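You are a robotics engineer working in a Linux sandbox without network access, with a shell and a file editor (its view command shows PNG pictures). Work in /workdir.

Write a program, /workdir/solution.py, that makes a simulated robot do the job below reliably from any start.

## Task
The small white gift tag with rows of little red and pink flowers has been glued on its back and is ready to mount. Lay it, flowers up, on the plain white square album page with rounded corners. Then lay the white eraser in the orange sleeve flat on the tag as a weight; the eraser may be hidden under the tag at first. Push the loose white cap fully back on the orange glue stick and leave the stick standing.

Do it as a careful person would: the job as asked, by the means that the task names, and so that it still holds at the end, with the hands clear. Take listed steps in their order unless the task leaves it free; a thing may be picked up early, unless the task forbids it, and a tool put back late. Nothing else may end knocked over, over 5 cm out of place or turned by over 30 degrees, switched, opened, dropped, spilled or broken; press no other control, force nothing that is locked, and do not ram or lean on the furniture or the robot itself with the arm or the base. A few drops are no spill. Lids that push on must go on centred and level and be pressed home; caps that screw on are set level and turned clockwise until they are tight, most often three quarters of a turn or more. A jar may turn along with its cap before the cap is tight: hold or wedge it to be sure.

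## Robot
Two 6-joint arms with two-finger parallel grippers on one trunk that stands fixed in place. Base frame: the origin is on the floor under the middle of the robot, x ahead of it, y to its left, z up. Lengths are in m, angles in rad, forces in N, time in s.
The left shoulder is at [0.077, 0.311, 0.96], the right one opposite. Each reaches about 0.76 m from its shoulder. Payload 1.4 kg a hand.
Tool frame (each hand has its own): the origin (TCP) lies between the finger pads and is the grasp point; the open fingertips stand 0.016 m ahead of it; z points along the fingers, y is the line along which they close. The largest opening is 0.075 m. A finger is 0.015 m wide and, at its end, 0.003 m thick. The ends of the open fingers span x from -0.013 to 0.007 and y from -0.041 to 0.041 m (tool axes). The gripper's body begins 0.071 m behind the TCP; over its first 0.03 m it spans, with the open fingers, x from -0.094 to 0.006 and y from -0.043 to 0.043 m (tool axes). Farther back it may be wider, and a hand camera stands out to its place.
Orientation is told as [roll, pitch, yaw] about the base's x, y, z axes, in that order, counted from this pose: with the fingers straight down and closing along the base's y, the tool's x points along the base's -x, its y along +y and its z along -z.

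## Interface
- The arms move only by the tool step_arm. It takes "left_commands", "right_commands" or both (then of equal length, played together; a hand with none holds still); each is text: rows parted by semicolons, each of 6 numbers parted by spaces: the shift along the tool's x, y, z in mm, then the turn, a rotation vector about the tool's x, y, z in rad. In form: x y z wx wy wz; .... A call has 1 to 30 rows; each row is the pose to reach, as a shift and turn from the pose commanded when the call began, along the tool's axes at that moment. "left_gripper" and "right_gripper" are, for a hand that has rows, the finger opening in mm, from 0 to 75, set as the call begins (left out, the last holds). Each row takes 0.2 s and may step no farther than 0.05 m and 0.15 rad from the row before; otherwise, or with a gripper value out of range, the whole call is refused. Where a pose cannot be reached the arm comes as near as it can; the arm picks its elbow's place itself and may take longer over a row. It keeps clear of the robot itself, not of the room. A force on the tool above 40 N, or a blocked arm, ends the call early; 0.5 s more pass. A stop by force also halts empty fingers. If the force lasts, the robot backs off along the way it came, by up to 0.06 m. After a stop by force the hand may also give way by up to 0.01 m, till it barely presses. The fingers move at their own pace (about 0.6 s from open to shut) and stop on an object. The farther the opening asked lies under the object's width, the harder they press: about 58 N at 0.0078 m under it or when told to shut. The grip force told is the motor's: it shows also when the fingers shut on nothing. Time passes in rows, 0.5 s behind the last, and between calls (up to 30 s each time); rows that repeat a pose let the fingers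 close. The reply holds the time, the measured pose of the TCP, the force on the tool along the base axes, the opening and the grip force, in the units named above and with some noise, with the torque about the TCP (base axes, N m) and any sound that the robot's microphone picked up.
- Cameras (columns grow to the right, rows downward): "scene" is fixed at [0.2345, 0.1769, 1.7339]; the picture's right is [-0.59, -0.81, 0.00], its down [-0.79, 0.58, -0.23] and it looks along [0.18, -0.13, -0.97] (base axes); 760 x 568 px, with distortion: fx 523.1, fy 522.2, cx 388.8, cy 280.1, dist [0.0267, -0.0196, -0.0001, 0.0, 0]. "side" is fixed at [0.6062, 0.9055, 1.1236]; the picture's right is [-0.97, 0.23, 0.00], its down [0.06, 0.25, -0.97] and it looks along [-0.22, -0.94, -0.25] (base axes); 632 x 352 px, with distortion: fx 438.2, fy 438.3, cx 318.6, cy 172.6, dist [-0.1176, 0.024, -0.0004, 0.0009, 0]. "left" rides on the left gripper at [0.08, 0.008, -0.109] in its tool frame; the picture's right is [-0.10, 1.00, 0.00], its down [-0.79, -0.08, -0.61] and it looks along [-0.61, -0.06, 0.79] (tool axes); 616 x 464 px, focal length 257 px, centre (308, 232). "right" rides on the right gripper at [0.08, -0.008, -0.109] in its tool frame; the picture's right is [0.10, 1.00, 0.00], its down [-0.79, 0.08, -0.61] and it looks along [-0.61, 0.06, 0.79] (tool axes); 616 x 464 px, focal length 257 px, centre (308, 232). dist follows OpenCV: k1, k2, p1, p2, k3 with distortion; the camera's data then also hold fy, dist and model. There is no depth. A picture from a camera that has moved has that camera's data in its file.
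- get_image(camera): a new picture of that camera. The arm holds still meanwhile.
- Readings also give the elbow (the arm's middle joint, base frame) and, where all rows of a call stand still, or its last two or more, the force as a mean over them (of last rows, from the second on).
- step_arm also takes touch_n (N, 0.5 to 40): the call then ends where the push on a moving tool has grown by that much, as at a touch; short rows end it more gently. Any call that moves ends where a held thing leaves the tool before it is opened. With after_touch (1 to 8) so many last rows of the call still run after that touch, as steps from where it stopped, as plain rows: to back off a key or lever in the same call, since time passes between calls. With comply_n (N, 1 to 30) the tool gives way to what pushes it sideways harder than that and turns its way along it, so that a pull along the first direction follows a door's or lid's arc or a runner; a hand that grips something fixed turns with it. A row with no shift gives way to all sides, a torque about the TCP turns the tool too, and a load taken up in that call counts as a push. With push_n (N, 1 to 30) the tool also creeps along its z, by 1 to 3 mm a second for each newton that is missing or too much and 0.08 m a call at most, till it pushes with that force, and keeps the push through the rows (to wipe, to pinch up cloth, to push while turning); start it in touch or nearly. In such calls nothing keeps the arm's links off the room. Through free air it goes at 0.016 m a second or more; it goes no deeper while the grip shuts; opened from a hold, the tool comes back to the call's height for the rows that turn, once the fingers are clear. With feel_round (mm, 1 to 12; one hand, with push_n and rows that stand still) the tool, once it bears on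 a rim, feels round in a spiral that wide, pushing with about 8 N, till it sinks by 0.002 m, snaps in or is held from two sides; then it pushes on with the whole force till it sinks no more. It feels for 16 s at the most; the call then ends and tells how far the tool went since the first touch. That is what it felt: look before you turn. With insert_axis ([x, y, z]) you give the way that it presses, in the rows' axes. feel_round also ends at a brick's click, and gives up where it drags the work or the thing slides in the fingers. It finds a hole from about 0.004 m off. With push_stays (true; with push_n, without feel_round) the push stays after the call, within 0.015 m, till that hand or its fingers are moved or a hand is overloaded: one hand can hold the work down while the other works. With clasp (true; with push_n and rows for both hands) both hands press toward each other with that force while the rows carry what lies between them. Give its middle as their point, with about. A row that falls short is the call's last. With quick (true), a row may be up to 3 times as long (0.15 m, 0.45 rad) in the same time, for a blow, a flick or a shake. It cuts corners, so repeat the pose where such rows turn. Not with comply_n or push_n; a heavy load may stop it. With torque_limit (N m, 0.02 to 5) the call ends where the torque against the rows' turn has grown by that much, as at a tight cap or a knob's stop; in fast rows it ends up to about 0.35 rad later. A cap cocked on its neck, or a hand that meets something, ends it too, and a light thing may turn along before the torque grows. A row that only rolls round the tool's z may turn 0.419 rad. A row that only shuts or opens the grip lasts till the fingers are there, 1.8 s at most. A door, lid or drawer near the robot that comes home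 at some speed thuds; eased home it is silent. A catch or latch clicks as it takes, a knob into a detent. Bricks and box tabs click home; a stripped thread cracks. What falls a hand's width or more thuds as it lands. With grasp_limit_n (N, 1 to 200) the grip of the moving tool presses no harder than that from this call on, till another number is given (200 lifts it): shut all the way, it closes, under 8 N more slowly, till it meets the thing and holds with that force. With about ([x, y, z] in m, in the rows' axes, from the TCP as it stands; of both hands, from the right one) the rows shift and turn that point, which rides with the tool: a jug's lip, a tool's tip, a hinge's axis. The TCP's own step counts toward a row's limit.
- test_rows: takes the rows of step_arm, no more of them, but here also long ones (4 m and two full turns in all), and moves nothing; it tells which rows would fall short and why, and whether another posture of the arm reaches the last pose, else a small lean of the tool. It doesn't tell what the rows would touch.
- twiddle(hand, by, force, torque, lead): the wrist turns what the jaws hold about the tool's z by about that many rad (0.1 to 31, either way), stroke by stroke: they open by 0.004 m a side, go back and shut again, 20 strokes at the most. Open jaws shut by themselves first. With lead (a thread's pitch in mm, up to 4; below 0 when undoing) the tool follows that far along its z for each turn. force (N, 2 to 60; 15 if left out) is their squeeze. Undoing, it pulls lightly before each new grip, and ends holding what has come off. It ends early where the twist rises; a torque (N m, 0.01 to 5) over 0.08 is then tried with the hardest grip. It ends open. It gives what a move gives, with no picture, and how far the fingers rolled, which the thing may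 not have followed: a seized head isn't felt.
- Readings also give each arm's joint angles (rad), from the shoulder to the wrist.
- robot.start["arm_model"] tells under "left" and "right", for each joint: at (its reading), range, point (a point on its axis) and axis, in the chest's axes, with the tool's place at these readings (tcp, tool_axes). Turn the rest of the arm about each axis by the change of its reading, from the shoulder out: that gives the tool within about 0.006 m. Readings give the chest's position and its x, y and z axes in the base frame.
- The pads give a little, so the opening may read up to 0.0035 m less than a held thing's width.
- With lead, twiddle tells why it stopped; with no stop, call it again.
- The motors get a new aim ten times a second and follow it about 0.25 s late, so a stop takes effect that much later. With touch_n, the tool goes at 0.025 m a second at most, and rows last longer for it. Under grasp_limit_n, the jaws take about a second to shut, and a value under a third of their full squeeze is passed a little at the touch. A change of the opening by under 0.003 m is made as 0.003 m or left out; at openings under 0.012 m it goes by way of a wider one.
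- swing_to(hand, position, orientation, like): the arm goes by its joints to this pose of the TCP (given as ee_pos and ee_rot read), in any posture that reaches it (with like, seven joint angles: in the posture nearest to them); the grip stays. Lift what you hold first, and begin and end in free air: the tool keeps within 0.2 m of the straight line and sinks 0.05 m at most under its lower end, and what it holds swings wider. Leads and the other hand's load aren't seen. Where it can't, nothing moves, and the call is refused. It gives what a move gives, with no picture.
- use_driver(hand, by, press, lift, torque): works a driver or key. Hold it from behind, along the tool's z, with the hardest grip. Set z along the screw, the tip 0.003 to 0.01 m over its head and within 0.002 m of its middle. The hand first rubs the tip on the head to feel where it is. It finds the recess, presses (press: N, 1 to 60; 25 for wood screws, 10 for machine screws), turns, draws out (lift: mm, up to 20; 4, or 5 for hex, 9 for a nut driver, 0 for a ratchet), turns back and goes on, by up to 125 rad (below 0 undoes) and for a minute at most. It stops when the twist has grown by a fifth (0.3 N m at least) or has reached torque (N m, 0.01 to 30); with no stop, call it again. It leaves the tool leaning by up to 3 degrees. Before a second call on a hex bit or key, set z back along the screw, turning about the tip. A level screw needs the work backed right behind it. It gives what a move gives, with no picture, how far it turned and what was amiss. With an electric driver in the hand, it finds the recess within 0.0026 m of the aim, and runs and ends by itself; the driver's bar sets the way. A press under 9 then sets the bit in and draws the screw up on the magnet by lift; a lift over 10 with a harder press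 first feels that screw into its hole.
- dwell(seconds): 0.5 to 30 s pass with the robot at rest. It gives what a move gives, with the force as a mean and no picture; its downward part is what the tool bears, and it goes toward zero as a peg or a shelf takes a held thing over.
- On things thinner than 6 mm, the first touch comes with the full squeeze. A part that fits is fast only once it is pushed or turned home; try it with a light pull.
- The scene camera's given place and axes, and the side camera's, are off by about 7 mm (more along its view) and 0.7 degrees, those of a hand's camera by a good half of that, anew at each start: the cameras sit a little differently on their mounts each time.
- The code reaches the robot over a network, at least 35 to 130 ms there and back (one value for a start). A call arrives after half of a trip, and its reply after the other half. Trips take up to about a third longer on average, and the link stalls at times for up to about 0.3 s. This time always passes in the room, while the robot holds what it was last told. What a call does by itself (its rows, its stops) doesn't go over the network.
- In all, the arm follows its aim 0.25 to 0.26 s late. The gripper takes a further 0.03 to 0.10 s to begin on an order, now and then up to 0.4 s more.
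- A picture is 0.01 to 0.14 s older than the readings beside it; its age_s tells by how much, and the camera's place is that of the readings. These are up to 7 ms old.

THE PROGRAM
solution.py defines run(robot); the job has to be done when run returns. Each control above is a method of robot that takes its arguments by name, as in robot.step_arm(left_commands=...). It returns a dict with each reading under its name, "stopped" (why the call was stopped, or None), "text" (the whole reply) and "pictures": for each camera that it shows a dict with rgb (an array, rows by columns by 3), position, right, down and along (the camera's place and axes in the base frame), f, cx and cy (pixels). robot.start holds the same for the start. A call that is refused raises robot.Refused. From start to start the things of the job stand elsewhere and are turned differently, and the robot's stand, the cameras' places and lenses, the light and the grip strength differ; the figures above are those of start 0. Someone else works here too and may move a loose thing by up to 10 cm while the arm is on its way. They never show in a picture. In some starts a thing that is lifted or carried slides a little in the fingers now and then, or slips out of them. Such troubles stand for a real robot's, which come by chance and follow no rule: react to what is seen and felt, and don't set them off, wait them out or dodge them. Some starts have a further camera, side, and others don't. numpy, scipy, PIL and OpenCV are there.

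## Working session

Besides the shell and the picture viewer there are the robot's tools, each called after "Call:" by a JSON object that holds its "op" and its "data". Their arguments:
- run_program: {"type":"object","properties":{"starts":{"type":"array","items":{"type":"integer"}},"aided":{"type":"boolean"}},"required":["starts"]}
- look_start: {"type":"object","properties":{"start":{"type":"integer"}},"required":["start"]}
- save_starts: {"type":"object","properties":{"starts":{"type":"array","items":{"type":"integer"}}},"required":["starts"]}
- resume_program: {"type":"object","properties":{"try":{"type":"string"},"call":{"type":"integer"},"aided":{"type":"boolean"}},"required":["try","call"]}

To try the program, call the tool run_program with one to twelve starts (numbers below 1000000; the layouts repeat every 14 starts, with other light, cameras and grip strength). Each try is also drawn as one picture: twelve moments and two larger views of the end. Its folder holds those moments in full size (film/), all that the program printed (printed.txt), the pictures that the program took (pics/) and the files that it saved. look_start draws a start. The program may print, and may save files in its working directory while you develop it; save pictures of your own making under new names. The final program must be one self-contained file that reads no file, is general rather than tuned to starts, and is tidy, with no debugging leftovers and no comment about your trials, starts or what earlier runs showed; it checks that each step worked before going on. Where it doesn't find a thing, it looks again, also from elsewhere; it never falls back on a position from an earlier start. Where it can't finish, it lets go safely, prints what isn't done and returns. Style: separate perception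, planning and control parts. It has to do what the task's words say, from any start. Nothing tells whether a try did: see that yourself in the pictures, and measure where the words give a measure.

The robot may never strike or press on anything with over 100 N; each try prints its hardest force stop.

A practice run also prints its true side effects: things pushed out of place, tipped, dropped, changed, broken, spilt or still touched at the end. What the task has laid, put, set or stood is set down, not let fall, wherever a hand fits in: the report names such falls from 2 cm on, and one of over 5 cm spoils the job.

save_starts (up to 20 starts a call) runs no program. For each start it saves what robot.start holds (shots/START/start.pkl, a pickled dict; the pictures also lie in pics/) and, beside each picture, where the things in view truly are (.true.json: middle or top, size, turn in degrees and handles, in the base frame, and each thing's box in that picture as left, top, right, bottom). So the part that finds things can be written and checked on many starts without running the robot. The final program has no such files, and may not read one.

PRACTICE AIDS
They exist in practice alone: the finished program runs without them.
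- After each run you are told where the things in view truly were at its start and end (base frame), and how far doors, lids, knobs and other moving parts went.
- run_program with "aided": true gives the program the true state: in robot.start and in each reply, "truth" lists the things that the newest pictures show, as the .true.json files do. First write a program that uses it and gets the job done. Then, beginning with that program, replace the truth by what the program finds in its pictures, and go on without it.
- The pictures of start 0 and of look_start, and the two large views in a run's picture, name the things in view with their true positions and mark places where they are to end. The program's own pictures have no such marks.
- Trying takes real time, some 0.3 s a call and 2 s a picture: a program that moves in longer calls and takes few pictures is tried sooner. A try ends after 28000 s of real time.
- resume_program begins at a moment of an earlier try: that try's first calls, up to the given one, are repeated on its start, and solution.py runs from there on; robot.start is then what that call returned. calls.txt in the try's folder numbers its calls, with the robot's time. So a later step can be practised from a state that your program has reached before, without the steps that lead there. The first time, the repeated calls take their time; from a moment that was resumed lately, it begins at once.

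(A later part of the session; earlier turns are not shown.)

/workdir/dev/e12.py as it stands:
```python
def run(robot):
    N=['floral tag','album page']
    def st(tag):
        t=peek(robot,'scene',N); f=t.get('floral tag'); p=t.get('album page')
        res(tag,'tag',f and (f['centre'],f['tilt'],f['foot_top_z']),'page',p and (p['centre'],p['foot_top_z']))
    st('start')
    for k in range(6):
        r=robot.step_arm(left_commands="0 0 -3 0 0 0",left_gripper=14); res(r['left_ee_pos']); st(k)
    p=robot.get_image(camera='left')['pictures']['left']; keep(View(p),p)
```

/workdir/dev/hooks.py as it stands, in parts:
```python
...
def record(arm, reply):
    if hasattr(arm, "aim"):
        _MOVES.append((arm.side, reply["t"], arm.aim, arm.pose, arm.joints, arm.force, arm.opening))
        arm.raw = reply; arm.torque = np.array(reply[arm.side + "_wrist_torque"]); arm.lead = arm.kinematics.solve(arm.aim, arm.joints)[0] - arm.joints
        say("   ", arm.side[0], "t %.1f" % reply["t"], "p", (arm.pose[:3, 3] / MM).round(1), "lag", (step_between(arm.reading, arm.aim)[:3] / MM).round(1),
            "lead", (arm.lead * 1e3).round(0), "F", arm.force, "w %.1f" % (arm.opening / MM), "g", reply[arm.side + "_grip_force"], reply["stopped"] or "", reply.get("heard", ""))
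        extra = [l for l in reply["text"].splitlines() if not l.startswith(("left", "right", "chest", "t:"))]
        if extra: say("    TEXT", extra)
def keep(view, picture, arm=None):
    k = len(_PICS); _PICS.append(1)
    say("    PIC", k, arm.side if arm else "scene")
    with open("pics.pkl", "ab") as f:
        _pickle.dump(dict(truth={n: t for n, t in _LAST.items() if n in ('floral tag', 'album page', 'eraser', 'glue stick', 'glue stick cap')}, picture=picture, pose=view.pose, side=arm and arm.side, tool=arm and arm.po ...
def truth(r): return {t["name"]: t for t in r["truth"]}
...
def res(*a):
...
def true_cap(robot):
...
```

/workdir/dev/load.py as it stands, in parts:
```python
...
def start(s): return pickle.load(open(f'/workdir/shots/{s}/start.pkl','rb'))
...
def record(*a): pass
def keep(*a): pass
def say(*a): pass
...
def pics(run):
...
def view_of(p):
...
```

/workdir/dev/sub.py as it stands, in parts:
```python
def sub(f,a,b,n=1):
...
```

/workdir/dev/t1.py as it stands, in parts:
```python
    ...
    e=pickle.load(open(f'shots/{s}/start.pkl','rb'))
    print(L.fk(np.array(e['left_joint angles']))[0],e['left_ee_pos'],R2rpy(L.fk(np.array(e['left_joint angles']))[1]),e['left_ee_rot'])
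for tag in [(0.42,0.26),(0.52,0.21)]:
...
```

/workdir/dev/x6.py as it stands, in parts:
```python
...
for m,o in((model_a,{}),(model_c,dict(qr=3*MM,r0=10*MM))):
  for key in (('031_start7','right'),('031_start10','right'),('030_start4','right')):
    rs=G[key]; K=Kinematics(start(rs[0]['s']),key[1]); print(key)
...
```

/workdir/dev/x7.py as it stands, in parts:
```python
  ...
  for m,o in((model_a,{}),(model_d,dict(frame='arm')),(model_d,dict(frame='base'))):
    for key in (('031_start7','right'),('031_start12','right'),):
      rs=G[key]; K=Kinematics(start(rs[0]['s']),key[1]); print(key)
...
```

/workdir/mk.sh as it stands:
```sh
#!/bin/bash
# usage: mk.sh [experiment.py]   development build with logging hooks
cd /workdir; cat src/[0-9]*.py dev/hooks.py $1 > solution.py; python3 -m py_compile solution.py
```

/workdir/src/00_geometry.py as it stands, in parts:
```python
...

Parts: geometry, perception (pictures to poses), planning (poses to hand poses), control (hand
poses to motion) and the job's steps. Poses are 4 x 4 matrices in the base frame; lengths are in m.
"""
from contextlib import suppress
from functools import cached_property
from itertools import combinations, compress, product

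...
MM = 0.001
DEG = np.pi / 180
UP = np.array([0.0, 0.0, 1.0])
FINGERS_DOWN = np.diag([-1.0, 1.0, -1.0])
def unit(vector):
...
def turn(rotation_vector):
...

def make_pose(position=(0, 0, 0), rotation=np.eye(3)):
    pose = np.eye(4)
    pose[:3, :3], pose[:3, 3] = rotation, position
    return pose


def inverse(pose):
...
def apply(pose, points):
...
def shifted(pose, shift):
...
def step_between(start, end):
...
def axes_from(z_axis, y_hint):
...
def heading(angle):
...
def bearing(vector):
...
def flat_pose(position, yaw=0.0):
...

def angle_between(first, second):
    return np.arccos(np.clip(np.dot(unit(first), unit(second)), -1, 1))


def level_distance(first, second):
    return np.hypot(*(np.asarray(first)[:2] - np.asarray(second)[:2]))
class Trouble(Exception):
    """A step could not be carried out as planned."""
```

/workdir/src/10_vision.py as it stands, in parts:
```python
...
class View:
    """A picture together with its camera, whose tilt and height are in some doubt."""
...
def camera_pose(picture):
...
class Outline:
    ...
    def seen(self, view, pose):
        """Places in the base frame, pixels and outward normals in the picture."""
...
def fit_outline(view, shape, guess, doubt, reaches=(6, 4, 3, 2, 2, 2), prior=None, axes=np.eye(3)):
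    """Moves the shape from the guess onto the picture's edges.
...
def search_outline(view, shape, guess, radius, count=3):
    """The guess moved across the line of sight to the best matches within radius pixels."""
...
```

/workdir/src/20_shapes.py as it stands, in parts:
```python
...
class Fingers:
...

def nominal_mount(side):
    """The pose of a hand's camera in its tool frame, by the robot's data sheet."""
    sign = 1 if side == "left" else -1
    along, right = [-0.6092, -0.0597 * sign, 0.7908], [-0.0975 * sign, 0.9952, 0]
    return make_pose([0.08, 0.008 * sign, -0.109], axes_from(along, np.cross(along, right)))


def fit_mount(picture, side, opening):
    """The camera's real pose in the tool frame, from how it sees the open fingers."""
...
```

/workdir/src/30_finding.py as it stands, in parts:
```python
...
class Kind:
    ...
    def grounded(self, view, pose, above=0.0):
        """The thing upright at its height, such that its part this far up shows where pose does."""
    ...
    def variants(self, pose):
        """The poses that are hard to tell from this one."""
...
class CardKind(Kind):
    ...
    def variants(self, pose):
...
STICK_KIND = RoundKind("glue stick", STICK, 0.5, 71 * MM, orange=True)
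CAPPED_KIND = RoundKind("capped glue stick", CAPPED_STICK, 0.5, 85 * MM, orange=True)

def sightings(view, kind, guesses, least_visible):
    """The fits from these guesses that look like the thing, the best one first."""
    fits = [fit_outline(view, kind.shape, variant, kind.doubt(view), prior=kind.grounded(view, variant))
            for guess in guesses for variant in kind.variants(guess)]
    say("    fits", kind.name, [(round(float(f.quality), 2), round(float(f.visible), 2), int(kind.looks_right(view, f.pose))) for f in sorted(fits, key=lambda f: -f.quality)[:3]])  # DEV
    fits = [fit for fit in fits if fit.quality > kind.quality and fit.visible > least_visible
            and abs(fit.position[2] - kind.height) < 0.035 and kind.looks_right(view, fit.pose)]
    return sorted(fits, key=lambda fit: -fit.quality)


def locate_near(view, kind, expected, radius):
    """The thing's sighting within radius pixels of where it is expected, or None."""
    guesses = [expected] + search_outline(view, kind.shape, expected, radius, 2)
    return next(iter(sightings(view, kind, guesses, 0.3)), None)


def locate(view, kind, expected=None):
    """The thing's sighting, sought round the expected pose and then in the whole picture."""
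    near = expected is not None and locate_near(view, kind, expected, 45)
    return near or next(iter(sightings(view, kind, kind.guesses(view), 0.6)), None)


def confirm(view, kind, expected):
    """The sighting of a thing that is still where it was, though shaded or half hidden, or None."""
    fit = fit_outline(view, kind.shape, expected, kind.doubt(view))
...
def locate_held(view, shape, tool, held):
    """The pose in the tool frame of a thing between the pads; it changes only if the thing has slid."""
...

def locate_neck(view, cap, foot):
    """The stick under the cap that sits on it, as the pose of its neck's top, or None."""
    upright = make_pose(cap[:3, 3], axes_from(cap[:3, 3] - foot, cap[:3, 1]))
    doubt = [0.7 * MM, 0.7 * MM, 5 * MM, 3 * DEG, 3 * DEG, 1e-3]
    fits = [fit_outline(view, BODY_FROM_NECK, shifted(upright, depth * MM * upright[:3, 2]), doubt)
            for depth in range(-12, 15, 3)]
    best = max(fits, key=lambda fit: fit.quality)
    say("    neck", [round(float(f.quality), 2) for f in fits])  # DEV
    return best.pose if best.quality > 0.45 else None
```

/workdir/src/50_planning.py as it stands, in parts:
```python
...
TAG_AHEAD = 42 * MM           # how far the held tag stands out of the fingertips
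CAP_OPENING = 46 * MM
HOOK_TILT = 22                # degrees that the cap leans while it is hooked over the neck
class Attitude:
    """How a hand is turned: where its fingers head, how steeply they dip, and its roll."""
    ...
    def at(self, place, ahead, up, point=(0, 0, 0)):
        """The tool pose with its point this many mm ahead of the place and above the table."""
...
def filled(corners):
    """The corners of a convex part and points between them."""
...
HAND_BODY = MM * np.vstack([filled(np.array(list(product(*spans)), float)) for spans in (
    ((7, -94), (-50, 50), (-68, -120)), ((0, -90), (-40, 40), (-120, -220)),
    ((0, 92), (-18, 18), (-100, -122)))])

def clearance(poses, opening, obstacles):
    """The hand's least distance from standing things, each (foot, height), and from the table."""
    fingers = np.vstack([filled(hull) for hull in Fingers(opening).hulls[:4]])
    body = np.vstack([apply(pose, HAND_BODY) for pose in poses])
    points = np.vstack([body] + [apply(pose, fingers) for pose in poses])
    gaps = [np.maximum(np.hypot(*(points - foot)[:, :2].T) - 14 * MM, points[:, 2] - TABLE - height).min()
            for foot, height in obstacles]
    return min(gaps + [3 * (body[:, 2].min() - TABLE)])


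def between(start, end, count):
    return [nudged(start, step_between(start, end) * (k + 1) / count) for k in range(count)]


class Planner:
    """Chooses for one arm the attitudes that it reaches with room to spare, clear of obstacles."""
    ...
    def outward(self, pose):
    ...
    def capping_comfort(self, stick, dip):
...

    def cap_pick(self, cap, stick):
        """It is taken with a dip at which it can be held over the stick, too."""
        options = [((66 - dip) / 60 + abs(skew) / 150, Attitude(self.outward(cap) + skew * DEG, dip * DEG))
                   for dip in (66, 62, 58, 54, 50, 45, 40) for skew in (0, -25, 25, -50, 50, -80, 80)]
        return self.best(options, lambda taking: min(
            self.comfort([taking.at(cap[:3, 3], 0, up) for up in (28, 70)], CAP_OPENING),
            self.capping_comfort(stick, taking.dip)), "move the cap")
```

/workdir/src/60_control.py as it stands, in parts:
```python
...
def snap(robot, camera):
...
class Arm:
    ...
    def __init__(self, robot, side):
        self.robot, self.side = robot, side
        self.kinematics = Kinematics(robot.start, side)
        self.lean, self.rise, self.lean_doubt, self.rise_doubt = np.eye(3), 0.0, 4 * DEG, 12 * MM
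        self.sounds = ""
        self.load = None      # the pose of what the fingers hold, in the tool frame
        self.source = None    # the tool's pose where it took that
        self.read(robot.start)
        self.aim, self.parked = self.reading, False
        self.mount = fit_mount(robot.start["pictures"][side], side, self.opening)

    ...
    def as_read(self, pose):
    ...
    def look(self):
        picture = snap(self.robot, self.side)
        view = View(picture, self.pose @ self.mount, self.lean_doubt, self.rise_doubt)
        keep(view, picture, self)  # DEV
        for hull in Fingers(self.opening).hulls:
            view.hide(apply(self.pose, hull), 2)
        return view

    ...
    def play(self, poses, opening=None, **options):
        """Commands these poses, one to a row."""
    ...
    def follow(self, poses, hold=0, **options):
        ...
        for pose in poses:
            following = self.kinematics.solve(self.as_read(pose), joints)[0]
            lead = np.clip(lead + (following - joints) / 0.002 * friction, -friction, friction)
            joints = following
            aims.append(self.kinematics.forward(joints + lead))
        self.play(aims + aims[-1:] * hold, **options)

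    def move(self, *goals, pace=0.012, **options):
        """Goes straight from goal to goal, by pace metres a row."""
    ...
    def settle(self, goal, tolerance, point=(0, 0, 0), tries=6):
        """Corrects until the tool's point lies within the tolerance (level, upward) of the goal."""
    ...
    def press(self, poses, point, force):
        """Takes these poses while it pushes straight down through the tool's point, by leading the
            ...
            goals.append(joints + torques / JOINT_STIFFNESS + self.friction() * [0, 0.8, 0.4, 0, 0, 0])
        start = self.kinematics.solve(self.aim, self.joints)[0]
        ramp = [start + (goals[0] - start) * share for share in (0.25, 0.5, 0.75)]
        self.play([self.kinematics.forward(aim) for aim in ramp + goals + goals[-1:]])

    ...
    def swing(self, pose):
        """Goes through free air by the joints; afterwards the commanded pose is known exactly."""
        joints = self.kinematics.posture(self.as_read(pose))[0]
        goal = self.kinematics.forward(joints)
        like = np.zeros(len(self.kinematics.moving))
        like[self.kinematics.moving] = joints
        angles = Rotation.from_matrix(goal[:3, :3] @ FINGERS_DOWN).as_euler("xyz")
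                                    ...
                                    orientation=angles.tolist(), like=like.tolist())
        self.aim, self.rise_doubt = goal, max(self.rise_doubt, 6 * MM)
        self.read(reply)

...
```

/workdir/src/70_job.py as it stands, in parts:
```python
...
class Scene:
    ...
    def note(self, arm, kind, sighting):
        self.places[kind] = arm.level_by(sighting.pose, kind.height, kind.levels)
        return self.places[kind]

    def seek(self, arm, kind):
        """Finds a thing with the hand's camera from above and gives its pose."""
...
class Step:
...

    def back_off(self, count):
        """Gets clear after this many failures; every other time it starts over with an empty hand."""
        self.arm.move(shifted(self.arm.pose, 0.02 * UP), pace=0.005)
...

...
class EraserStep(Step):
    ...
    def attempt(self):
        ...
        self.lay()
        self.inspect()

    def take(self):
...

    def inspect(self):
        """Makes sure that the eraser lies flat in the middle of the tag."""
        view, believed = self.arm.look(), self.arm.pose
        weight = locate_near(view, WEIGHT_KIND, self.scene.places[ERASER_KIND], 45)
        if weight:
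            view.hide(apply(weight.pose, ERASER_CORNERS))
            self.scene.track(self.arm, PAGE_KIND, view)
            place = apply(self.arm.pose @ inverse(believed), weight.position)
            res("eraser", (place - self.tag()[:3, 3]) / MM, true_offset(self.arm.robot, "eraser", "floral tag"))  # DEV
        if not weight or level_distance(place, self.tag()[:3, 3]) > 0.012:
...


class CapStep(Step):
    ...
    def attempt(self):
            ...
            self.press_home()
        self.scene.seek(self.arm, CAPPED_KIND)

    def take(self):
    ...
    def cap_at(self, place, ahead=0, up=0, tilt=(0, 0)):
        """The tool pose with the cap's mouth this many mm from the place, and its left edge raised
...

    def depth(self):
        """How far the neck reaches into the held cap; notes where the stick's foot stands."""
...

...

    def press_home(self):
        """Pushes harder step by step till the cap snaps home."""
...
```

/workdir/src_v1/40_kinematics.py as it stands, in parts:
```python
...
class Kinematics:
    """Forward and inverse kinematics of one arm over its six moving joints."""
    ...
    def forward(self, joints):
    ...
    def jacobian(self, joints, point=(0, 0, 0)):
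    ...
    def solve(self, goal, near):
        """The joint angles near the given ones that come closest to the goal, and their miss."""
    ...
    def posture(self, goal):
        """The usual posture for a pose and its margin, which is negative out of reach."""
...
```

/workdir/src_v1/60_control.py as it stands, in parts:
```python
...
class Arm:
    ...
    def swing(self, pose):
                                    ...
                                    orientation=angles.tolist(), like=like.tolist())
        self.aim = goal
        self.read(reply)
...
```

```bash
cd /workdir; cat dev/sub.py; cp -r src src_v2; cat > /tmp/ed.py <<'E'
import sys; sys.path.insert(0,'/workdir/dev')
from sub import sub
sub('src/00_geometry.py','from contextlib import suppress\n','from contextlib import suppress\nfrom copy import copy\n')
sub('src/00_geometry.py','''def angle_between(first, second):
    return np.arccos(np.clip(np.dot(unit(first), unit(second)), -1, 1))


''','')
# mount
s=open('src/20_shapes.py').read(); a=s.index('def nominal_mount'); 
s=s[:a]+'''def fit_mount(picture, told_mount, opening):
    """A hand camera's real pose in the tool frame, from how it sees the open fingers."""
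    view, fingers = View(picture, told_mount), Fingers(opening)
    doubt = np.r_[[4 * MM] * 3, [0.2 * DEG] * 3]
    fits = [fit_outline(view, fingers, guess, doubt, (8, 6, 4, 3, 2, 2), np.eye(4))
            for guess in search_outline(view, fingers, np.eye(4), 22)]
    return inverse(max(fits, key=lambda fit: fit.support).pose) @ view.pose
'''
open('src/20_shapes.py','w').write(s)
open('src/40_kinematics.py','a').write('''
    def corrected(self, offsets, shift):
        """The same arm with these offsets added to its joints' readings, and shifted as a whole."""
        other = copy(self)
        other.rest, other.points, other.tool = self.rest - offsets, self.points + shift, shifted(self.tool, shift)
        return other


class Calibration:
    """A Kalman filter for an arm's reading errors: an offset for each joint, and a shift.

    The offsets are large at the wrist only, and in the start posture the tool is nearly in place.
    """

    DOUBT = np.r_[np.array([0.4, 0.4, 0.4, 3, 3, 3]) * DEG, 20 * MM, 20 * MM, 20 * MM]
    DRIFT = np.r_[np.array([0.05, 0.1, 0.1, 0.3, 0.3, 0.3]) * DEG, 0, 0, 1 * MM]

    def __init__(self, motors):
        self.motors = self.kinematics = motors
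        self.errors, self.covariance = np.zeros(9), np.diag(self.DOUBT ** 2)
        self.update(self.sensitivity(motors.rest)[:3], np.zeros(3), np.full(3, 2 * MM))

    def sensitivity(self, joints, point=(0, 0, 0)):
        """How the errors shift and turn a point that rides with the tool."""
        return np.c_[self.kinematics.jacobian(joints, point)[1], np.eye(6, 3)]

    def update(self, rows, misses, noise):
        spread = self.covariance @ rows.T
        gain = spread @ np.linalg.inv(rows @ spread + np.diag(noise ** 2))
        self.errors += gain @ misses
        self.covariance += np.diag(self.DRIFT ** 2) - gain @ spread.T
        self.kinematics = self.motors.corrected(self.errors[:6], self.errors[6:])

    def level_by(self, joints, seen, height, tilt_too):
        """Learns from a thing that is known to stand upright at this height; gives its pose anew."""
        relative = inverse(self.kinematics.forward(joints)) @ seen
        misses = np.r_[height - seen[2, 3], np.cross(seen[:3, 2], UP)[:2]]
        noise = np.r_[0.1 * MM, [0.25 * DEG if tilt_too else 90 * DEG] * 2]
        self.update(self.sensitivity(joints, relative[:3, 3])[2:5], misses, noise)
        say("    level miss %.1f" % (misses[0] / MM), misses[1:] / DEG, "errors", (self.errors / np.repeat([DEG, MM], [6, 3])).round(1))  # DEV
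        return self.kinematics.forward(joints) @ relative

    def doubts(self, joints):
        """How far the tool's tilt and its height may be off."""
        rows = self.sensitivity(joints)
        spread = np.sqrt(np.diag(rows @ self.covariance @ rows.T))
        return spread[3:5].max() + 0.6 * DEG, spread[2] + 1.5 * MM
''')
f='src/60_control.py'
s=open(f).read(); a=s.index('        self.kinematics = Kinematics(robot.start, side)'); b=s.index('        for hull in Fingers(self.opening).hulls:')
s=s[:a]+'''        self.motors = Kinematics(robot.start, side)    # the arm as its readings tell it
        self.calibration = Calibration(self.motors)
        self.sounds = ""
        self.load = None      # the pose of what the fingers hold, in the tool frame
        self.source = None    # the tool's pose where it took that
        self.read(robot.start)
        self.aim = self.reading
        picture = robot.start["pictures"][side]
        self.told_mount = inverse(self.reading) @ camera_pose(picture)
        self.mount = fit_mount(picture, self.told_mount, self.opening)

    def read(self, reply):
        def reading(name):
            return np.array(reply[f"{self.side}_{name}"], float)

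        rotation = Rotation.from_euler("xyz", reading("ee_rot")).as_matrix() @ FINGERS_DOWN
        self.reading = make_pose(reading("ee_pos"), rotation)
        self.joints = self.motors.solve(self.reading, reading("joint angles")[self.motors.moving])[0]
        self.opening, self.parked = float(reading("width")), False
        self.sounds += str(reply.get("heard", ""))
        self.force = reading("force")  # DEV
        record(self, reply)  # DEV
        if reply["stopped"]:
            self.aim = self.reading
            raise Trouble(f"the {self.side} arm was stopped ({reply['stopped']})")

    @property
    def kinematics(self):
        """The arm as it really is, as far as the camera has shown."""
        return self.calibration.kinematics

    @property
    def pose(self):
        return self.kinematics.forward(self.joints)

    def look(self):
        """A view from the hand's camera with the fingers left out."""
        picture = snap(self.robot, self.side)
        self.joints = self.motors.solve(camera_pose(picture) @ inverse(self.told_mount), self.joints)[0]
        view = View(picture, self.pose @ self.mount, *self.calibration.doubts(self.joints))
        keep(view, picture, self)  # DEV
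'''+s[b:]
s=s.replace('self.kinematics.solve(self.as_read(pose), joints)','self.kinematics.solve(pose, joints)')
s=s.replace('aims.append(self.kinematics.forward(joints + lead))','aims.append(self.motors.forward(joints + lead))')
s=s.replace('start = self.kinematics.solve(self.aim, self.joints)[0]','start = self.motors.solve(self.aim, self.joints)[0]')
s=s.replace('self.play([self.kinematics.forward(aim) for aim','self.play([self.motors.forward(aim) for aim')
s=s.replace('''self.kinematics.posture(self.as_read(pose))[0]
        goal = self.kinematics.forward(joints)
        like = np.zeros(len(self.kinematics.moving))
        like[self.kinematics.moving] = joints''','''self.kinematics.posture(pose)[0]
        goal = self.motors.forward(joints)
        like = np.zeros(len(self.motors.moving))
        like[self.motors.moving] = joints''')
s=s.replace('self.aim, self.rise_doubt = goal, max(self.rise_doubt, 6 * MM)','self.aim = goal')
open(f,'w').write(s)
sub('src/70_job.py','arm.level_by(sighting.pose, kind.height, kind.levels)','arm.calibration.level_by(arm.joints, sighting.pose, kind.height, kind.levels)')
sub('dev/hooks.py','arm.kinematics.solve(arm.aim','arm.motors.solve(arm.aim')
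sub('dev/hooks.py','mount=arm and arm.mount','mount=arm and arm.mount, load=arm and arm.load, doubts=(view.lean_doubt, view.rise_doubt)')
# variants only in full views
f='src/30_finding.py'
sub(f,'''    fits = [fit_outline(view, kind.shape, variant, kind.doubt(view), prior=kind.grounded(view, variant))
            for guess in guesses for variant in kind.variants(guess)]''','''    fits = [fit_outline(view, kind.shape, guess, kind.doubt(view), prior=kind.grounded(view, guess))
            for guess in guesses]''')
sub(f,'''def locate(view, kind, expected=None):
    """The thing's sighting, sought round the expected pose and then in the whole picture."""
    near = expected is not None and locate_near(view, kind, expected, 45)
    return near or next(iter(sightings(view, kind, kind.guesses(view), 0.6)), None)
''','''def locate(view, kind, expected=None):
    """The thing's sighting, sought round the expected pose and then in the whole picture."""
    def best(guesses):
        return sighting(view, kind, [pose for guess in guesses for pose in kind.variants(guess)], 0.6)

    near = expected is not None and best([expected] + search_outline(view, kind.shape, expected, 45, 2))
    return near or best(kind.guesses(view))
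''')
sub(f,'''def sightings(view, kind, guesses, least_visible):
    """The fits from these guesses that look like the thing, the best one first."""''','''def sighting(view, kind, guesses, least_visible):
    """The best of the fits from these guesses that look like the thing, or None."""''')
sub(f,'    return sorted(fits, key=lambda fit: -fit.quality)\n','    return max(fits, key=lambda fit: fit.quality, default=None)\n')
sub(f,'''    guesses = [expected] + search_outline(view, kind.shape, expected, radius, 2)
    return next(iter(sightings(view, kind, guesses, 0.3)), None)''','''    return sighting(view, kind, [expected] + search_outline(view, kind.shape, expected, radius, 2), 0.3)''')
s=open(f).read().replace('def sighting(view','def best_fit(view').replace('return sighting(view','return best_fit(view'); open(f,'w').write(s)
E
python3 /tmp/ed.py; cat >> dev/load.py <<'E'
def nominal_mount(side):
    sign = 1 if side == "left" else -1
    along, right = [-0.6092, -0.0597 * sign, 0.7908], [-0.0975 * sign, 0.9952, 0]
    return make_pose([0.08, 0.008 * sign, -0.109], axes_from(along, np.cross(along, right)))
E
python3 - <<'E'
import sys; sys.path.insert(0,'/workdir/dev')
from load import *
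for s in (0,5,17,33):
  st=start(s)
  for side in('left','right'):
    r=make_pose(st[side+'_ee_pos'],Rotation.from_euler('xyz',st[side+'_ee_rot']).as_matrix()@FINGERS_DOWN)
    m=inverse(r)@camera_pose(st['pictures'][side]); print(s,side,step_between(nominal_mount(side),m)*np.repeat([1e3,57.3],3),st['pictures'][side]['f'])
print(st['pictures']['left']['position'],st['pictures']['left']['along'])
E
```

```text
def sub(f,a,b,n=1):
    f='/workdir/'+f
    s=open(f).read(); assert a in s,(f,a); open(f,'w').write(s.replace(a,b) if n==0 else s.replace(a,b,n))
0 left [-0.46 -0.06  1.16  0.07 -0.08  0.11] 256.8
0 right [ 0.33  0.19 -1.36  0.06 -0.04  0.12] 256.8
5 left [ 0.04  0.79  1.05  0.04 -0.01  0.12] 256.8
5 right [-0.05 -0.22 -1.68 -0.06 -0.02  0.08] 256.8
17 left [-0.13  0.44  0.52 -0.04 -0.03  0.01] 256.8
17 right [-0.33 -0.4  -1.47 -0.05 -0.02 -0.06] 256.8
33 left [-1.22 -0.7   1.79 -0.05  0.04 -0.08] 256.8
33 right [ 0.07  0.15 -1.56  0.02  0.03 -0.09] 256.8
[0.19 0.06 1.1 ] [ 0.62 -0.06 -0.79]
```

```bash
cd /workdir; cat > dev/x8.py <<'E'
from load import *
for name in ('031_start7','031_start9','031_start10'):
    s=int(name.split('start')[1]); P=pics(name); st=start(s)
    for side in('left','right'):
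        K=Kinematics(st,side)
        r=make_pose(st[side+'_ee_pos'],Rotation.from_euler('xyz',st[side+'_ee_rot']).as_matrix()@FINGERS_DOWN)
        m=inverse(r)@camera_pose(st['pictures'][side]); sc=np.repeat([1e3,57.3],3)
        D=np.array([step_between(nominal_mount(side),inverse(K.forward(p['joints']))@camera_pose(p['picture']))*sc for p in P if p['side']==side])
        print(name,side,'start',step_between(nominal_mount(side),m)*sc,'median',np.median(D,0),'iqr',np.ptp(np.percentile(D,[16,84],axis=0),axis=0)/2)
print(st['left_ee_pos'],st['left_ee_rot'],list(st['pictures']['left']['position']),list(st['pictures']['left']['along']))
E
python3 dev/x8.py
```

```text
031_start7 left start [-0.33  0.38  0.66 -0.09 -0.    0.01] median [ 0.38 -0.02  0.53 -0.08  0.01  0.04] iqr [0.3  0.68 0.26 0.09 0.04 0.05]
031_start7 right start [ 0.1   0.27 -1.15  0.    0.01  0.06] median [-0.32 -0.06 -1.14 -0.04  0.02  0.04] iqr [0.25 0.34 0.21 0.06 0.07 0.05]
031_start9 left start [-0.5  -0.86  0.84 -0.01 -0.01  0.01] median [-0.07 -0.72  0.9   0.01 -0.01  0.02] iqr [0.28 0.25 0.12 0.05 0.04 0.02]
031_start9 right start [ 0.6   0.09 -1.77 -0.07 -0.02  0.03] median [-0.15  0.25 -1.49 -0.01  0.    0.04] iqr [0.22 0.24 0.16 0.04 0.03 0.02]
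031_start10 left start [ 0.07  0.44  0.52 -0.06  0.03 -0.04] median [ 0.71  0.4   0.29 -0.    0.02 -0.05] iqr [0.27 0.95 0.17 0.06 0.05 0.02]
031_start10 right start [-0.3   0.17 -1.36  0.    0.   -0.12] median [-0.43  0.11 -1.17 -0.04  0.02 -0.06] iqr [0.24 0.09 0.18 0.05 0.03 0.03]
[0.2687, 0.0517, 0.9928] [-0.002, -0.007, -0.003] [np.float64(0.1879), np.float64(0.0606), np.float64(1.1007)] [np.float64(0.6141), np.float64(-0.0618), np.float64(-0.7868)]
```

```bash
cd /workdir; cat > /tmp/ed.py <<'E'
import sys; sys.path.insert(0,'/workdir/dev')
from sub import sub
f='src/60_control.py'
sub(f,'''        self.told_mount = inverse(self.reading) @ camera_pose(picture)
        self.mount = fit_mount(picture, self.told_mount, self.opening)''','''        self.mount = fit_mount(picture, inverse(self.reading) @ camera_pose(picture), self.opening)''')
sub(f,'''        self.joints = self.motors.solve(camera_pose(picture) @ inverse(self.told_mount), self.joints)[0]
''','')
sub(f,'''        self.aim = goal
        self.read(reply)
''','''        self.aim = goal
        self.read(reply)
        self.play([goal])    # lets the arm come to rest
''')
f='src/30_finding.py'
s=open(f).read(); a=s.index('def locate_neck')
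s=s[:a]+'''def locate_neck(view, cap, foot):
    """The stick under the cap that sits on it, as the pose of its neck's top, or None.

    A neck that reaches into the cap looks much like one that stands out from under it, so both are tried.
    """
    upright = make_pose(cap[:3, 3], axes_from(cap[:3, 3] - foot, np.cross(UP, cap[:3, 3] - view.pose[:3, 3])))
    inside = [((0, 0, depth), (0.7, 0.7, 5)) for depth in range(-12, 15, 3)]
    on_rim = [((ahead, 0, 0), (3, 1.5, 0.5)) for ahead in (-6, -3, 3, 6, 9)]
    fits = [fit_outline(view, BODY_FROM_NECK, upright @ make_pose(MM * np.array(place)),
                        np.r_[MM * np.array(doubt), 3 * DEG, 3 * DEG, 1e-3], axes=upright[:3, :3])
            for place, doubt in inside + on_rim]
    best = max(fits, key=lambda fit: fit.quality)
    say("    neck", [round(float(f.quality), 2) for f in fits])  # DEV
    return best.pose if best.quality > 0.45 else None
'''
open(f,'w').write(s)
E
python3 /tmp/ed.py; cat > dev/b6.py <<'E'
from load import *
import re
import __main__
def say(*a): __main__.LAST=a
for name in sys.argv[1:]:
    P=pics(name); L=open(f'runs/{name}/dev.txt').read().splitlines()
    ks=[int(L[i-1].split()[1]) for i,l in enumerate(L) if l.startswith('    neck')]
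    dip=int(re.findall(r'\((-?\d+), (\d+)\)',[l for l in L if 'move the cap' in l][-1])[0][1])
    print(name)
    load=None
    for k in ks:
        p=P[k]; v=view_of(p); tool=p['tool']
        if p.get('load') is not None: load=p['load']
        elif load is None:
            load=inverse(Attitude(0,dip*DEG).at([0,0],-1.5,28))@flat_pose([0,0,TABLE])
            load=locate_held(v,CAP,tool,load)
        cap=tool@load; c=p['truth'].get('glue stick cap'); st=p['truth'].get('glue stick')
        if not c or not st: continue
        n=locate_neck(v,cap,cap[:3,3]-[0,0,.07]); q=np.array(__main__.LAST[1])
        A=turn(-bearing(cap[:3,3]-v.pose[:3,3])*UP)
        print(k,'true depth %4.1f'%((.8525-c['centre'][2])/MM),'true off',(A@(np.array(st['centre'])-c['centre'])/MM)[:2].round(0),'| in %.2f rim %.2f'%(q[:9].max(),q[9:].max()),None if n is None else (A@(n[:3,3]-cap[:3,3])/MM).round(1))
E
python3 dev/b6.py 031_start7 031_start12 031_start4 031_start9 031_start11 031_start13 030_start3
```

```text
031_start7Traceback (most recent call last):
  File "/workdir/dev/b6.py", line 19, in <module>
    n=locate_neck(v,cap,cap[:3,3]-[0,0,.07]); q=np.array(__main__.LAST[1])
                                                         ^^^^^^^^^^^^^
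AttributeError: module '__main__' has no attribute 'LAST'
```

```bash
cd /workdir; sed -i 's/^def say(\*a): __main__.LAST=a/import load as LD\nLD.say=lambda *a: setattr(__main__,"LAST",a)/' dev/b6.py; python3 dev/b6.py 031_start7 031_start12 031_start4 031_start9 031_start11 031_start13 030_start3
```

```text
031_start7
26 true depth -4.5 true off [3. 0.] | in 0.74 rim 0.72 [ 1.1  0.7 -1.9]
27 true depth -0.5 true off [5. 0.] | in 0.71 rim 0.72 [4.7 0.6 0.3]
28 true depth -0.5 true off [ 4. -1.] | in 0.74 rim 0.74 [4.7 0.6 0.3]
29 true depth -0.5 true off [ 2. -1.] | in 0.73 rim 0.71 [1.3 0.2 2.8]
30 true depth -0.5 true off [ 1. -1.] | in 0.74 rim 0.73 [ 1.  -0.4  1.9]
31 true depth -0.5 true off [ 2. -2.] | in 0.76 rim 0.73 [ 0.7 -0.5  1.9]
32 true depth -0.5 true off [ 0. -1.] | in 0.73 rim 0.73 [ 0.7 -0.8  0.7]
33 true depth -8.5 true off [-4. -1.] | in 0.68 rim 0.61 [ -1.2  -0.8 -11.2]
40 true depth -5.5 true off [ 7. -2.] | in 0.70 rim 0.69 [ 2.2 -1.5 -1.3]
41 true depth -0.5 true off [10. -3.] | in 0.61 rim 0.69 [ 9.8 -1.8  0.1]
42 true depth -0.5 true off [ 9. -3.] | in 0.62 rim 0.71 [ 9.8 -1.8 -0. ]
43 true depth -0.5 true off [ 9. -3.] | in 0.64 rim 0.72 [ 9.3 -1.8  0.1]
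44 true depth  0.5 true off [ 9. -3.] | in 0.61 rim 0.72 [ 9.1 -1.8  0. ]
45 true depth  0.5 true off [ 9. -3.] | in 0.59 rim 0.72 [ 9.2 -1.8 -0.1]
46 true depth  0.5 true off [ 9. -3.] | in 0.63 rim 0.73 [ 9.1 -1.9 -0. ]
47 true depth  0.5 true off [10. -3.] | in 0.64 rim 0.72 [ 9.2 -2.   0. ]
48 true depth  1.5 true off [12. -4.] | in 0.59 rim 0.68 [12.5 -2.5 -0.1]
49 true depth  1.5 true off [11. -3.] | in 0.58 rim 0.60 [15.2  0.1  0.2]
031_start12
26 true depth -0.5 true off [ 6. -0.] | in 0.67 rim 0.75 [ 5.3 -1.3  0.1]
27 true depth -0.5 true off [5. 0.] | in 0.65 rim 0.73 [ 5.  -1.3 -0.1]
28 true depth -0.5 true off [4. 0.] | in 0.67 rim 0.71 [ 4.7 -1.2  0.2]
29 true depth -0.5 true off [2. 1.] | in 0.67 rim 0.50 [ 1.4 -0.6  2.8]
30 true depth  0.5 true off [4. 1.] | in 0.67 rim 0.68 [ 3.1 -0.2  0.5]
31 true depth  0.5 true off [3. 1.] | in 0.69 rim 0.70 [ 3.  -0.3  0.5]
32 true depth  0.5 true off [0. 1.] | in 0.71 rim 0.69 [ 0.2 -0.3  2.3]
33 true depth -6.5 true off [-1.  2.] | in 0.69 rim 0.61 [-1.1  1.  -7.3]
38 true depth -0.5 true off [3. 1.] | in 0.67 rim 0.69 [2.7 0.8 0.1]
39 true depth -0.5 true off [2. 1.] | in 0.72 rim 0.73 [2.8 0.8 0.1]
40 true depth -0.5 true off [2. 1.] | in 0.70 rim 0.49 [0.4 0.7 2.4]
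41 true depth -0.5 true off [0. 1.] | in 0.71 rim 0.72 [2.3 0.6 0.3]
42 true depth -0.5 true off [-1.  1.] | in 0.75 rim 0.75 [ 0.  -0.1  1.2]
43 true depth  0.5 true off [-1.  1.] | in 0.72 rim 0.72 [-0.4 -0.2  1.5]
44 true depth 10.5 true off [-1.  0.] | in 0.73 rim 0.62 [-0.5 -0.2 11.3]
45 true depth 10.5 true off [-1.  0.] | in 0.69 rim 0.57 [-0.3 -0.3 11. ]
46 true depth 11.5 true off [0. 0.] | in 0.66 rim 0.56 [-0.6 -0.2 12.7]
47 true depth 11.5 true off [0. 0.] | in 0.69 rim 0.38 [-0.7 -0.2 12.7]
031_start4
61 true depth -0.5 true off [-2. -0.] | in 0.77 rim 0.76 [-0.4 -0.   1.3]
62 true depth  4.5 true off [1. 0.] | in 0.78 rim 0.68 [-1.2  0.   5.8]
63 true depth  7.5 true off [0. 0.] | in 0.77 rim 0.67 [-0.8 -0.   8.8]
64 true depth 10.5 true off [0. 0.] | in 0.77 rim 0.58 [-0.8 -0.  11.8]
65 true depth 11.5 true off [-1. -0.] | in 0.74 rim 0.53 [-0.9 -0.  13.1]
66 true depth 11.5 true off [0. 0.] | in 0.73 rim 0.54 [-1. -0. 13.]
031_start9
26 true depth -0.5 true off [-2.  1.] | in 0.80 rim 0.80 [0.1 0.3 0.1]
27 true depth  3.5 true off [0. 0.] | in 0.82 rim 0.73 [-0.3  0.1  4.6]
28 true depth  6.5 true off [-1.  0.] | in 0.75 rim 0.66 [0.  0.1 6.4]
29 true depth  8.5 true off [-1.  0.] | in 0.76 rim 0.61 [0.  0.1 8.6]
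30 true depth 10.5 true off [0. 0.] | in 0.75 rim 0.54 [-0.3  0.1 11.3]
31 true depth 11.5 true off [-1.  0.] | in 0.76 rim 0.42 [ 0.2  0.2 11.9]
32 true depth 11.5 true off [-1.  0.] | in 0.75 rim 0.39 [ 0.3  0.2 11.9]
031_start11
32 true depth -0.5 true off [-0. -1.] | in 0.81 rim 0.81 [-0.3  0.   0.8]
33 true depth  5.5 true off [-0. -1.] | in 0.80 rim 0.69 [-0.5 -0.1  6.6]
34 true depth 10.5 true off [-0. -1.] | in 0.80 rim 0.62 [-0.2 -0.3 11.7]
35 true depth 11.5 true off [-0. -1.] | in 0.79 rim 0.63 [-0.6 -0.2 13.2]
36 true depth 11.5 true off [-1. -1.] | in 0.80 rim 0.63 [-0.7 -0.1 13.2]
031_start13
30 true depth -0.5 true off [-3.  1.] | in 0.69 rim 0.69 [0.9 0.1 0.1]
31 true depth  5.5 true off [-1.  0.] | in 0.72 rim 0.66 [ 0.2 -0.2  6.1]
32 true depth 10.5 true off [-2. -1.] | in 0.72 rim 0.64 [-0.3 -0.1 11.5]
33 true depth 11.5 true off [-3. -0.] | in 0.70 rim 0.39 [-0.6 -0.1 13.5]
34 true depth 11.5 true off [-2. -1.] | in 0.68 rim 0.44 [-0.6 -0.1 13.4]
030_start3
32 true depth -0.5 true off [-1.  0.] | in 0.81 rim 0.80 [-0.5  0.   1.1]
33 true depth -0.5 true off [0. 1.] | in 0.77 rim 0.77 [-0.4  0.1  0.5]
34 true depth  6.5 true off [ 1. -0.] | in 0.70 rim 0.58 [-0.8 -0.   7.6]
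35 true depth 10.5 true off [0. 0.] | in 0.79 rim 0.45 [-0.7 -0.  11.1]
36 true depth 11.5 true off [ 1. -0.] | in 0.71 rim 0.59 [-1.1 -0.  12.7]
37 true depth 11.5 true off [ 1. -0.] | in 0.73 rim 0.57 [-0.9  0.  12.5]
```

```bash
cd /workdir; cat > /tmp/ed.py <<'E'
import sys; sys.path.insert(0,'/workdir/dev')
from sub import sub
f='src/50_planning.py'
s=open(f).read(); a=s.index('def clearance('); b=s.index('def between(')
s=s[:a]+'''CAMERA = MM * np.array([80, 0, -109])


def gap(points, obstacles):
    """The points' least distance from standing things, each given by its foot and its height."""
    return min((np.maximum(np.hypot(*(points - foot)[:, :2].T) - 14 * MM, points[:, 2] - TABLE - height).min()
                for foot, height in obstacles), default=1.0)


def clearance(poses, opening, obstacles):
    """How far the hand keeps from the obstacles and from the table."""
    fingers = np.vstack([filled(hull) for hull in Fingers(opening).hulls[:4]])
    body = np.vstack([apply(pose, HAND_BODY) for pose in poses])
    points = np.vstack([body] + [apply(pose, fingers) for pose in poses])
    return min(gap(points, obstacles), 3 * (body[:, 2].min() - TABLE))


'''+s[b:]
a=s.index('    def cap_pick(')
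s=s[:a]+'''    def cap_pick(self, cap, stick):
        """It is taken in the camera's sight, with a dip at which it can be held over the stick, too."""
        def comfort(taking):
            poses = [taking.at(cap[:3, 3], 0, up) for up in (28, 70)]
            sight = np.vstack([np.linspace(apply(pose, CAMERA), cap[:3, 3] + height * UP, 16)
                               for pose in poses for height in (0, CAP_HEIGHT)])
            return min(gap(sight, self.obstacles) / 0.012 - 0.5, self.comfort(poses, CAP_OPENING),
                       self.capping_comfort(stick, taking.dip))

        options = [(abs(66 - dip) / 60 + abs(skew) / 150, Attitude(self.outward(cap) + skew * DEG, dip * DEG))
                   for dip in (82, 74, 66, 62, 58, 54, 50, 45, 40) for skew in range(-108, 109, 12)]
        return self.best(options, comfort, "move the cap")
'''
s=s.replace("CAP_OPENING = 46 * MM","CAP_OPENING = 42 * MM")
open(f,'w').write(s)
E
python3 /tmp/ed.py; cat > dev/t17.py <<'E'
from load import *
import load as LD, time
last=[]
LD.say=lambda *a: last.append(a)
K=Kinematics(start(0),'right')
for cap in ([.49,-.2],[.39,-.15]):
  for d in (.055,.07):
    out=[]; t0=time.time()
    for ang in range(-180,180,20):
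        c=flat_pose([*cap,TABLE]); st=shifted(c,d*heading(ang*DEG))
        if st[0,3]<cap[0]-.035: continue
        try: a=Planner(K,[(st[:3,3],NECK_TOP)]).cap_pick(c,st); out.append('%d:%s(%d,%d)'%(ang,last[-1][2][5:],a.yaw/DEG,round(a.dip/DEG)))
        except Trouble: out.append('%d:none'%ang)
    print(cap,d,' '.join(out),'%.1fs'%((time.time()-t0)/len(out)))
E
python3 dev/t17.py
```

```text
[0.49, -0.2] 0.055 -120: 0.46(25,82) -100: 0.24(-70,54) -80: 0.37(-70,62) -60: 0.49(-58,66) -40: 0.64(-10,54) -20: 0.77(-10,62) 0: 0.89(1,66) 20: 0.93(13,62) 40: 0.81(37,66) 60: 0.65(61,66) 80: 0.53(61,58) 100: 0.41(97,66) 120: 0.28(-22,82) 0.2s
[0.49, -0.2] 0.07 -120: 0.76(25,74) -100: 0.67(-22,66) -80: 0.78(1,62) -60: 0.93(13,66) -40: 0.93(13,62) -20: 0.97(13,66) 0: 1.00(13,66) 20: 1.00(13,66) 40: 0.97(13,66) 60: 0.93(13,62) 80: 0.89(13,66) 100: 0.85(25,66) 120: 0.68(37,58) 0.0s
[0.39, -0.15] 0.055 -120: 0.54(24,82) -100: 0.32(48,82) -80: 0.29(-71,62) -60: 0.41(-59,66) -40: 0.56(-11,54) -20: 0.69(-11,62) 0: 0.81(0,66) 20: 0.93(24,62) 40: 0.88(36,66) 60: 0.73(60,66) 80: 0.61(72,62) 100: 0.48(72,54) 120: 0.33(120,66) 0.2s
[0.39, -0.15] 0.07 -120: 0.81(24,74) -100: 0.71(48,74) -80: 0.71(0,62) -60: 0.84(12,66) -40: 0.91(24,62) -20: 0.93(24,62) 0: 1.00(24,66) 20: 1.00(24,66) 40: 1.00(24,66) 60: 0.93(24,62) 80: 0.93(24,62) 100: 0.93(24,66) 120: 0.75(48,66) 0.0s
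```

```bash
cd /workdir; cat > /tmp/ed.py <<'E'
import sys; sys.path.insert(0,'/workdir/dev')
from sub import sub
sub('src/50_planning.py','''        options = [(abs(66 - dip) / 60 + abs(skew) / 150, Attitude(self.outward(cap) + skew * DEG, dip * DEG))
''','''        options = [(max((66 - dip) / 60, (dip - 66) / 30) + abs(skew) / 150,
                    Attitude(self.outward(cap) + skew * DEG, dip * DEG))
''')
f='src/70_job.py'
s=open(f).read(); a=s.index('    def depth(self):'); b=s.index('    def press_home(self):')
s=s[:a]+'''    def seat(self):
        """How far the neck reaches into the held cap, and how far it is off the cap's middle."""
        if self.arm.opening < 8 * MM:
            self.arm.load, self.engaged = None, False
            raise Trouble("the cap has slipped out of the fingers")
        cap = self.arm.pose @ self.arm.load
        neck = locate_neck(self.arm.look(), cap, self.scene.places[STICK_KIND][:3, 3])
        if neck is None:
            self.engaged = False
            raise Trouble("the stick is not to be seen under the cap")
        self.scene.places[STICK_KIND] = flat_pose([*apply(neck, -NECK_TOP * UP)[:2], TABLE])
        mouth = apply(inverse(neck), cap[:3, 3])
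        res("  seat", -mouth / MM, "tilt", turn(-self.yaw * UP) @ neck[:3, 2] / DEG * [1, 1, 0], "z %.1f" % ((TABLE + NECK_TOP - cap[2, 3]) / MM), self.arm.sounds, true_cap(self.arm.robot))  # DEV
        return -mouth[2], np.hypot(*mouth[:2])

    def depth(self):
        return self.seat()[0]

    def above_foot(self):
        return np.r_[self.scene.places[STICK_KIND][:2, 3], apply(self.arm.pose, self.mouth)[2]]

    def push(self, force, rock=0):
        """Pushes from right above the stick's foot, while the cap rocks round by so many degrees."""
        tilts = [rock * heading(angle * DEG)[:2] for angle in range(0, 361, 30)] if rock else []
        self.arm.press([self.cap_at(self.above_foot(), tilt=tilt) for tilt in [(0, 0), *tilts, (0, 0)]],
                       self.mouth, force)

    def work_on(self):
        """Works the cap over the neck with a light push. If it won't go, it is lifted off."""
        arm = self.arm
        arm.sounds = ""
        depth, off_centre = self.seat()
        for force, rock in ((2.5, 0), (3.5, 0), (3, 5), (4, 7), (6, 0), (4, 7)):
            if off_centre > 2.5 * MM:
                arm.move(shifted(arm.pose, 4 * MM * UP), pace=0.003)
                arm.settle(self.cap_at(self.above_foot()), (1 * MM, 2 * MM), self.mouth, 3)
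            self.push(force, rock)
            depth, off_centre = self.seat()
            if depth > 5 * MM:
                return
        self.push(0)
        resting = arm.pose
        arm.move(shifted(resting, 10 * MM * UP), pace=0.003)
        self.engaged = self.depth() > -4 * MM
        if self.engaged:
            arm.move(resting, pace=0.003)
        raise Trouble("the cap does not go over the neck")

'''+s[b:]
open(f,'w').write(s)
sub(f,'''        self.scene.seek(self.arm, CAPPED_KIND)
''','''        self.inspect()
''')
sub(f,'''    def back_off(self, count):
        if not self.engaged:''','''    def inspect(self):
        """Makes sure that the stick stands with the cap on it."""
        stick = self.scene.seek(self.arm, CAPPED_KIND)
        if not is_capped(self.arm.look(), stick):
            self.scene.places[STICK_KIND], self.home = stick, False
            raise Trouble("the cap is not on the stick")

    def back_off(self, count):
        if not self.engaged:''')
open('src/30_finding.py','a').write('''

def is_capped(view, stick):
    """Whether the stick that stands about here looks more like a capped than like an open one."""
    capped, opened = (max(fit_outline(view, kind.shape, guess, kind.doubt(view)).quality
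                          for guess in [stick] + search_outline(view, kind.shape, stick, 20, 2))
                      for kind in (CAPPED_KIND, STICK_KIND))
    res("  capped %.2f open %.2f" % (capped, opened))  # DEV
    return capped > opened
''')
E
python3 /tmp/ed.py; sed -i 's/^LIFT=-4/LIFT=0/' dev/x1.py; ./mk.sh; grep -n "lean\|\.rise\b\|as_read" src/[67]*.py
```

```text
(no output)
```

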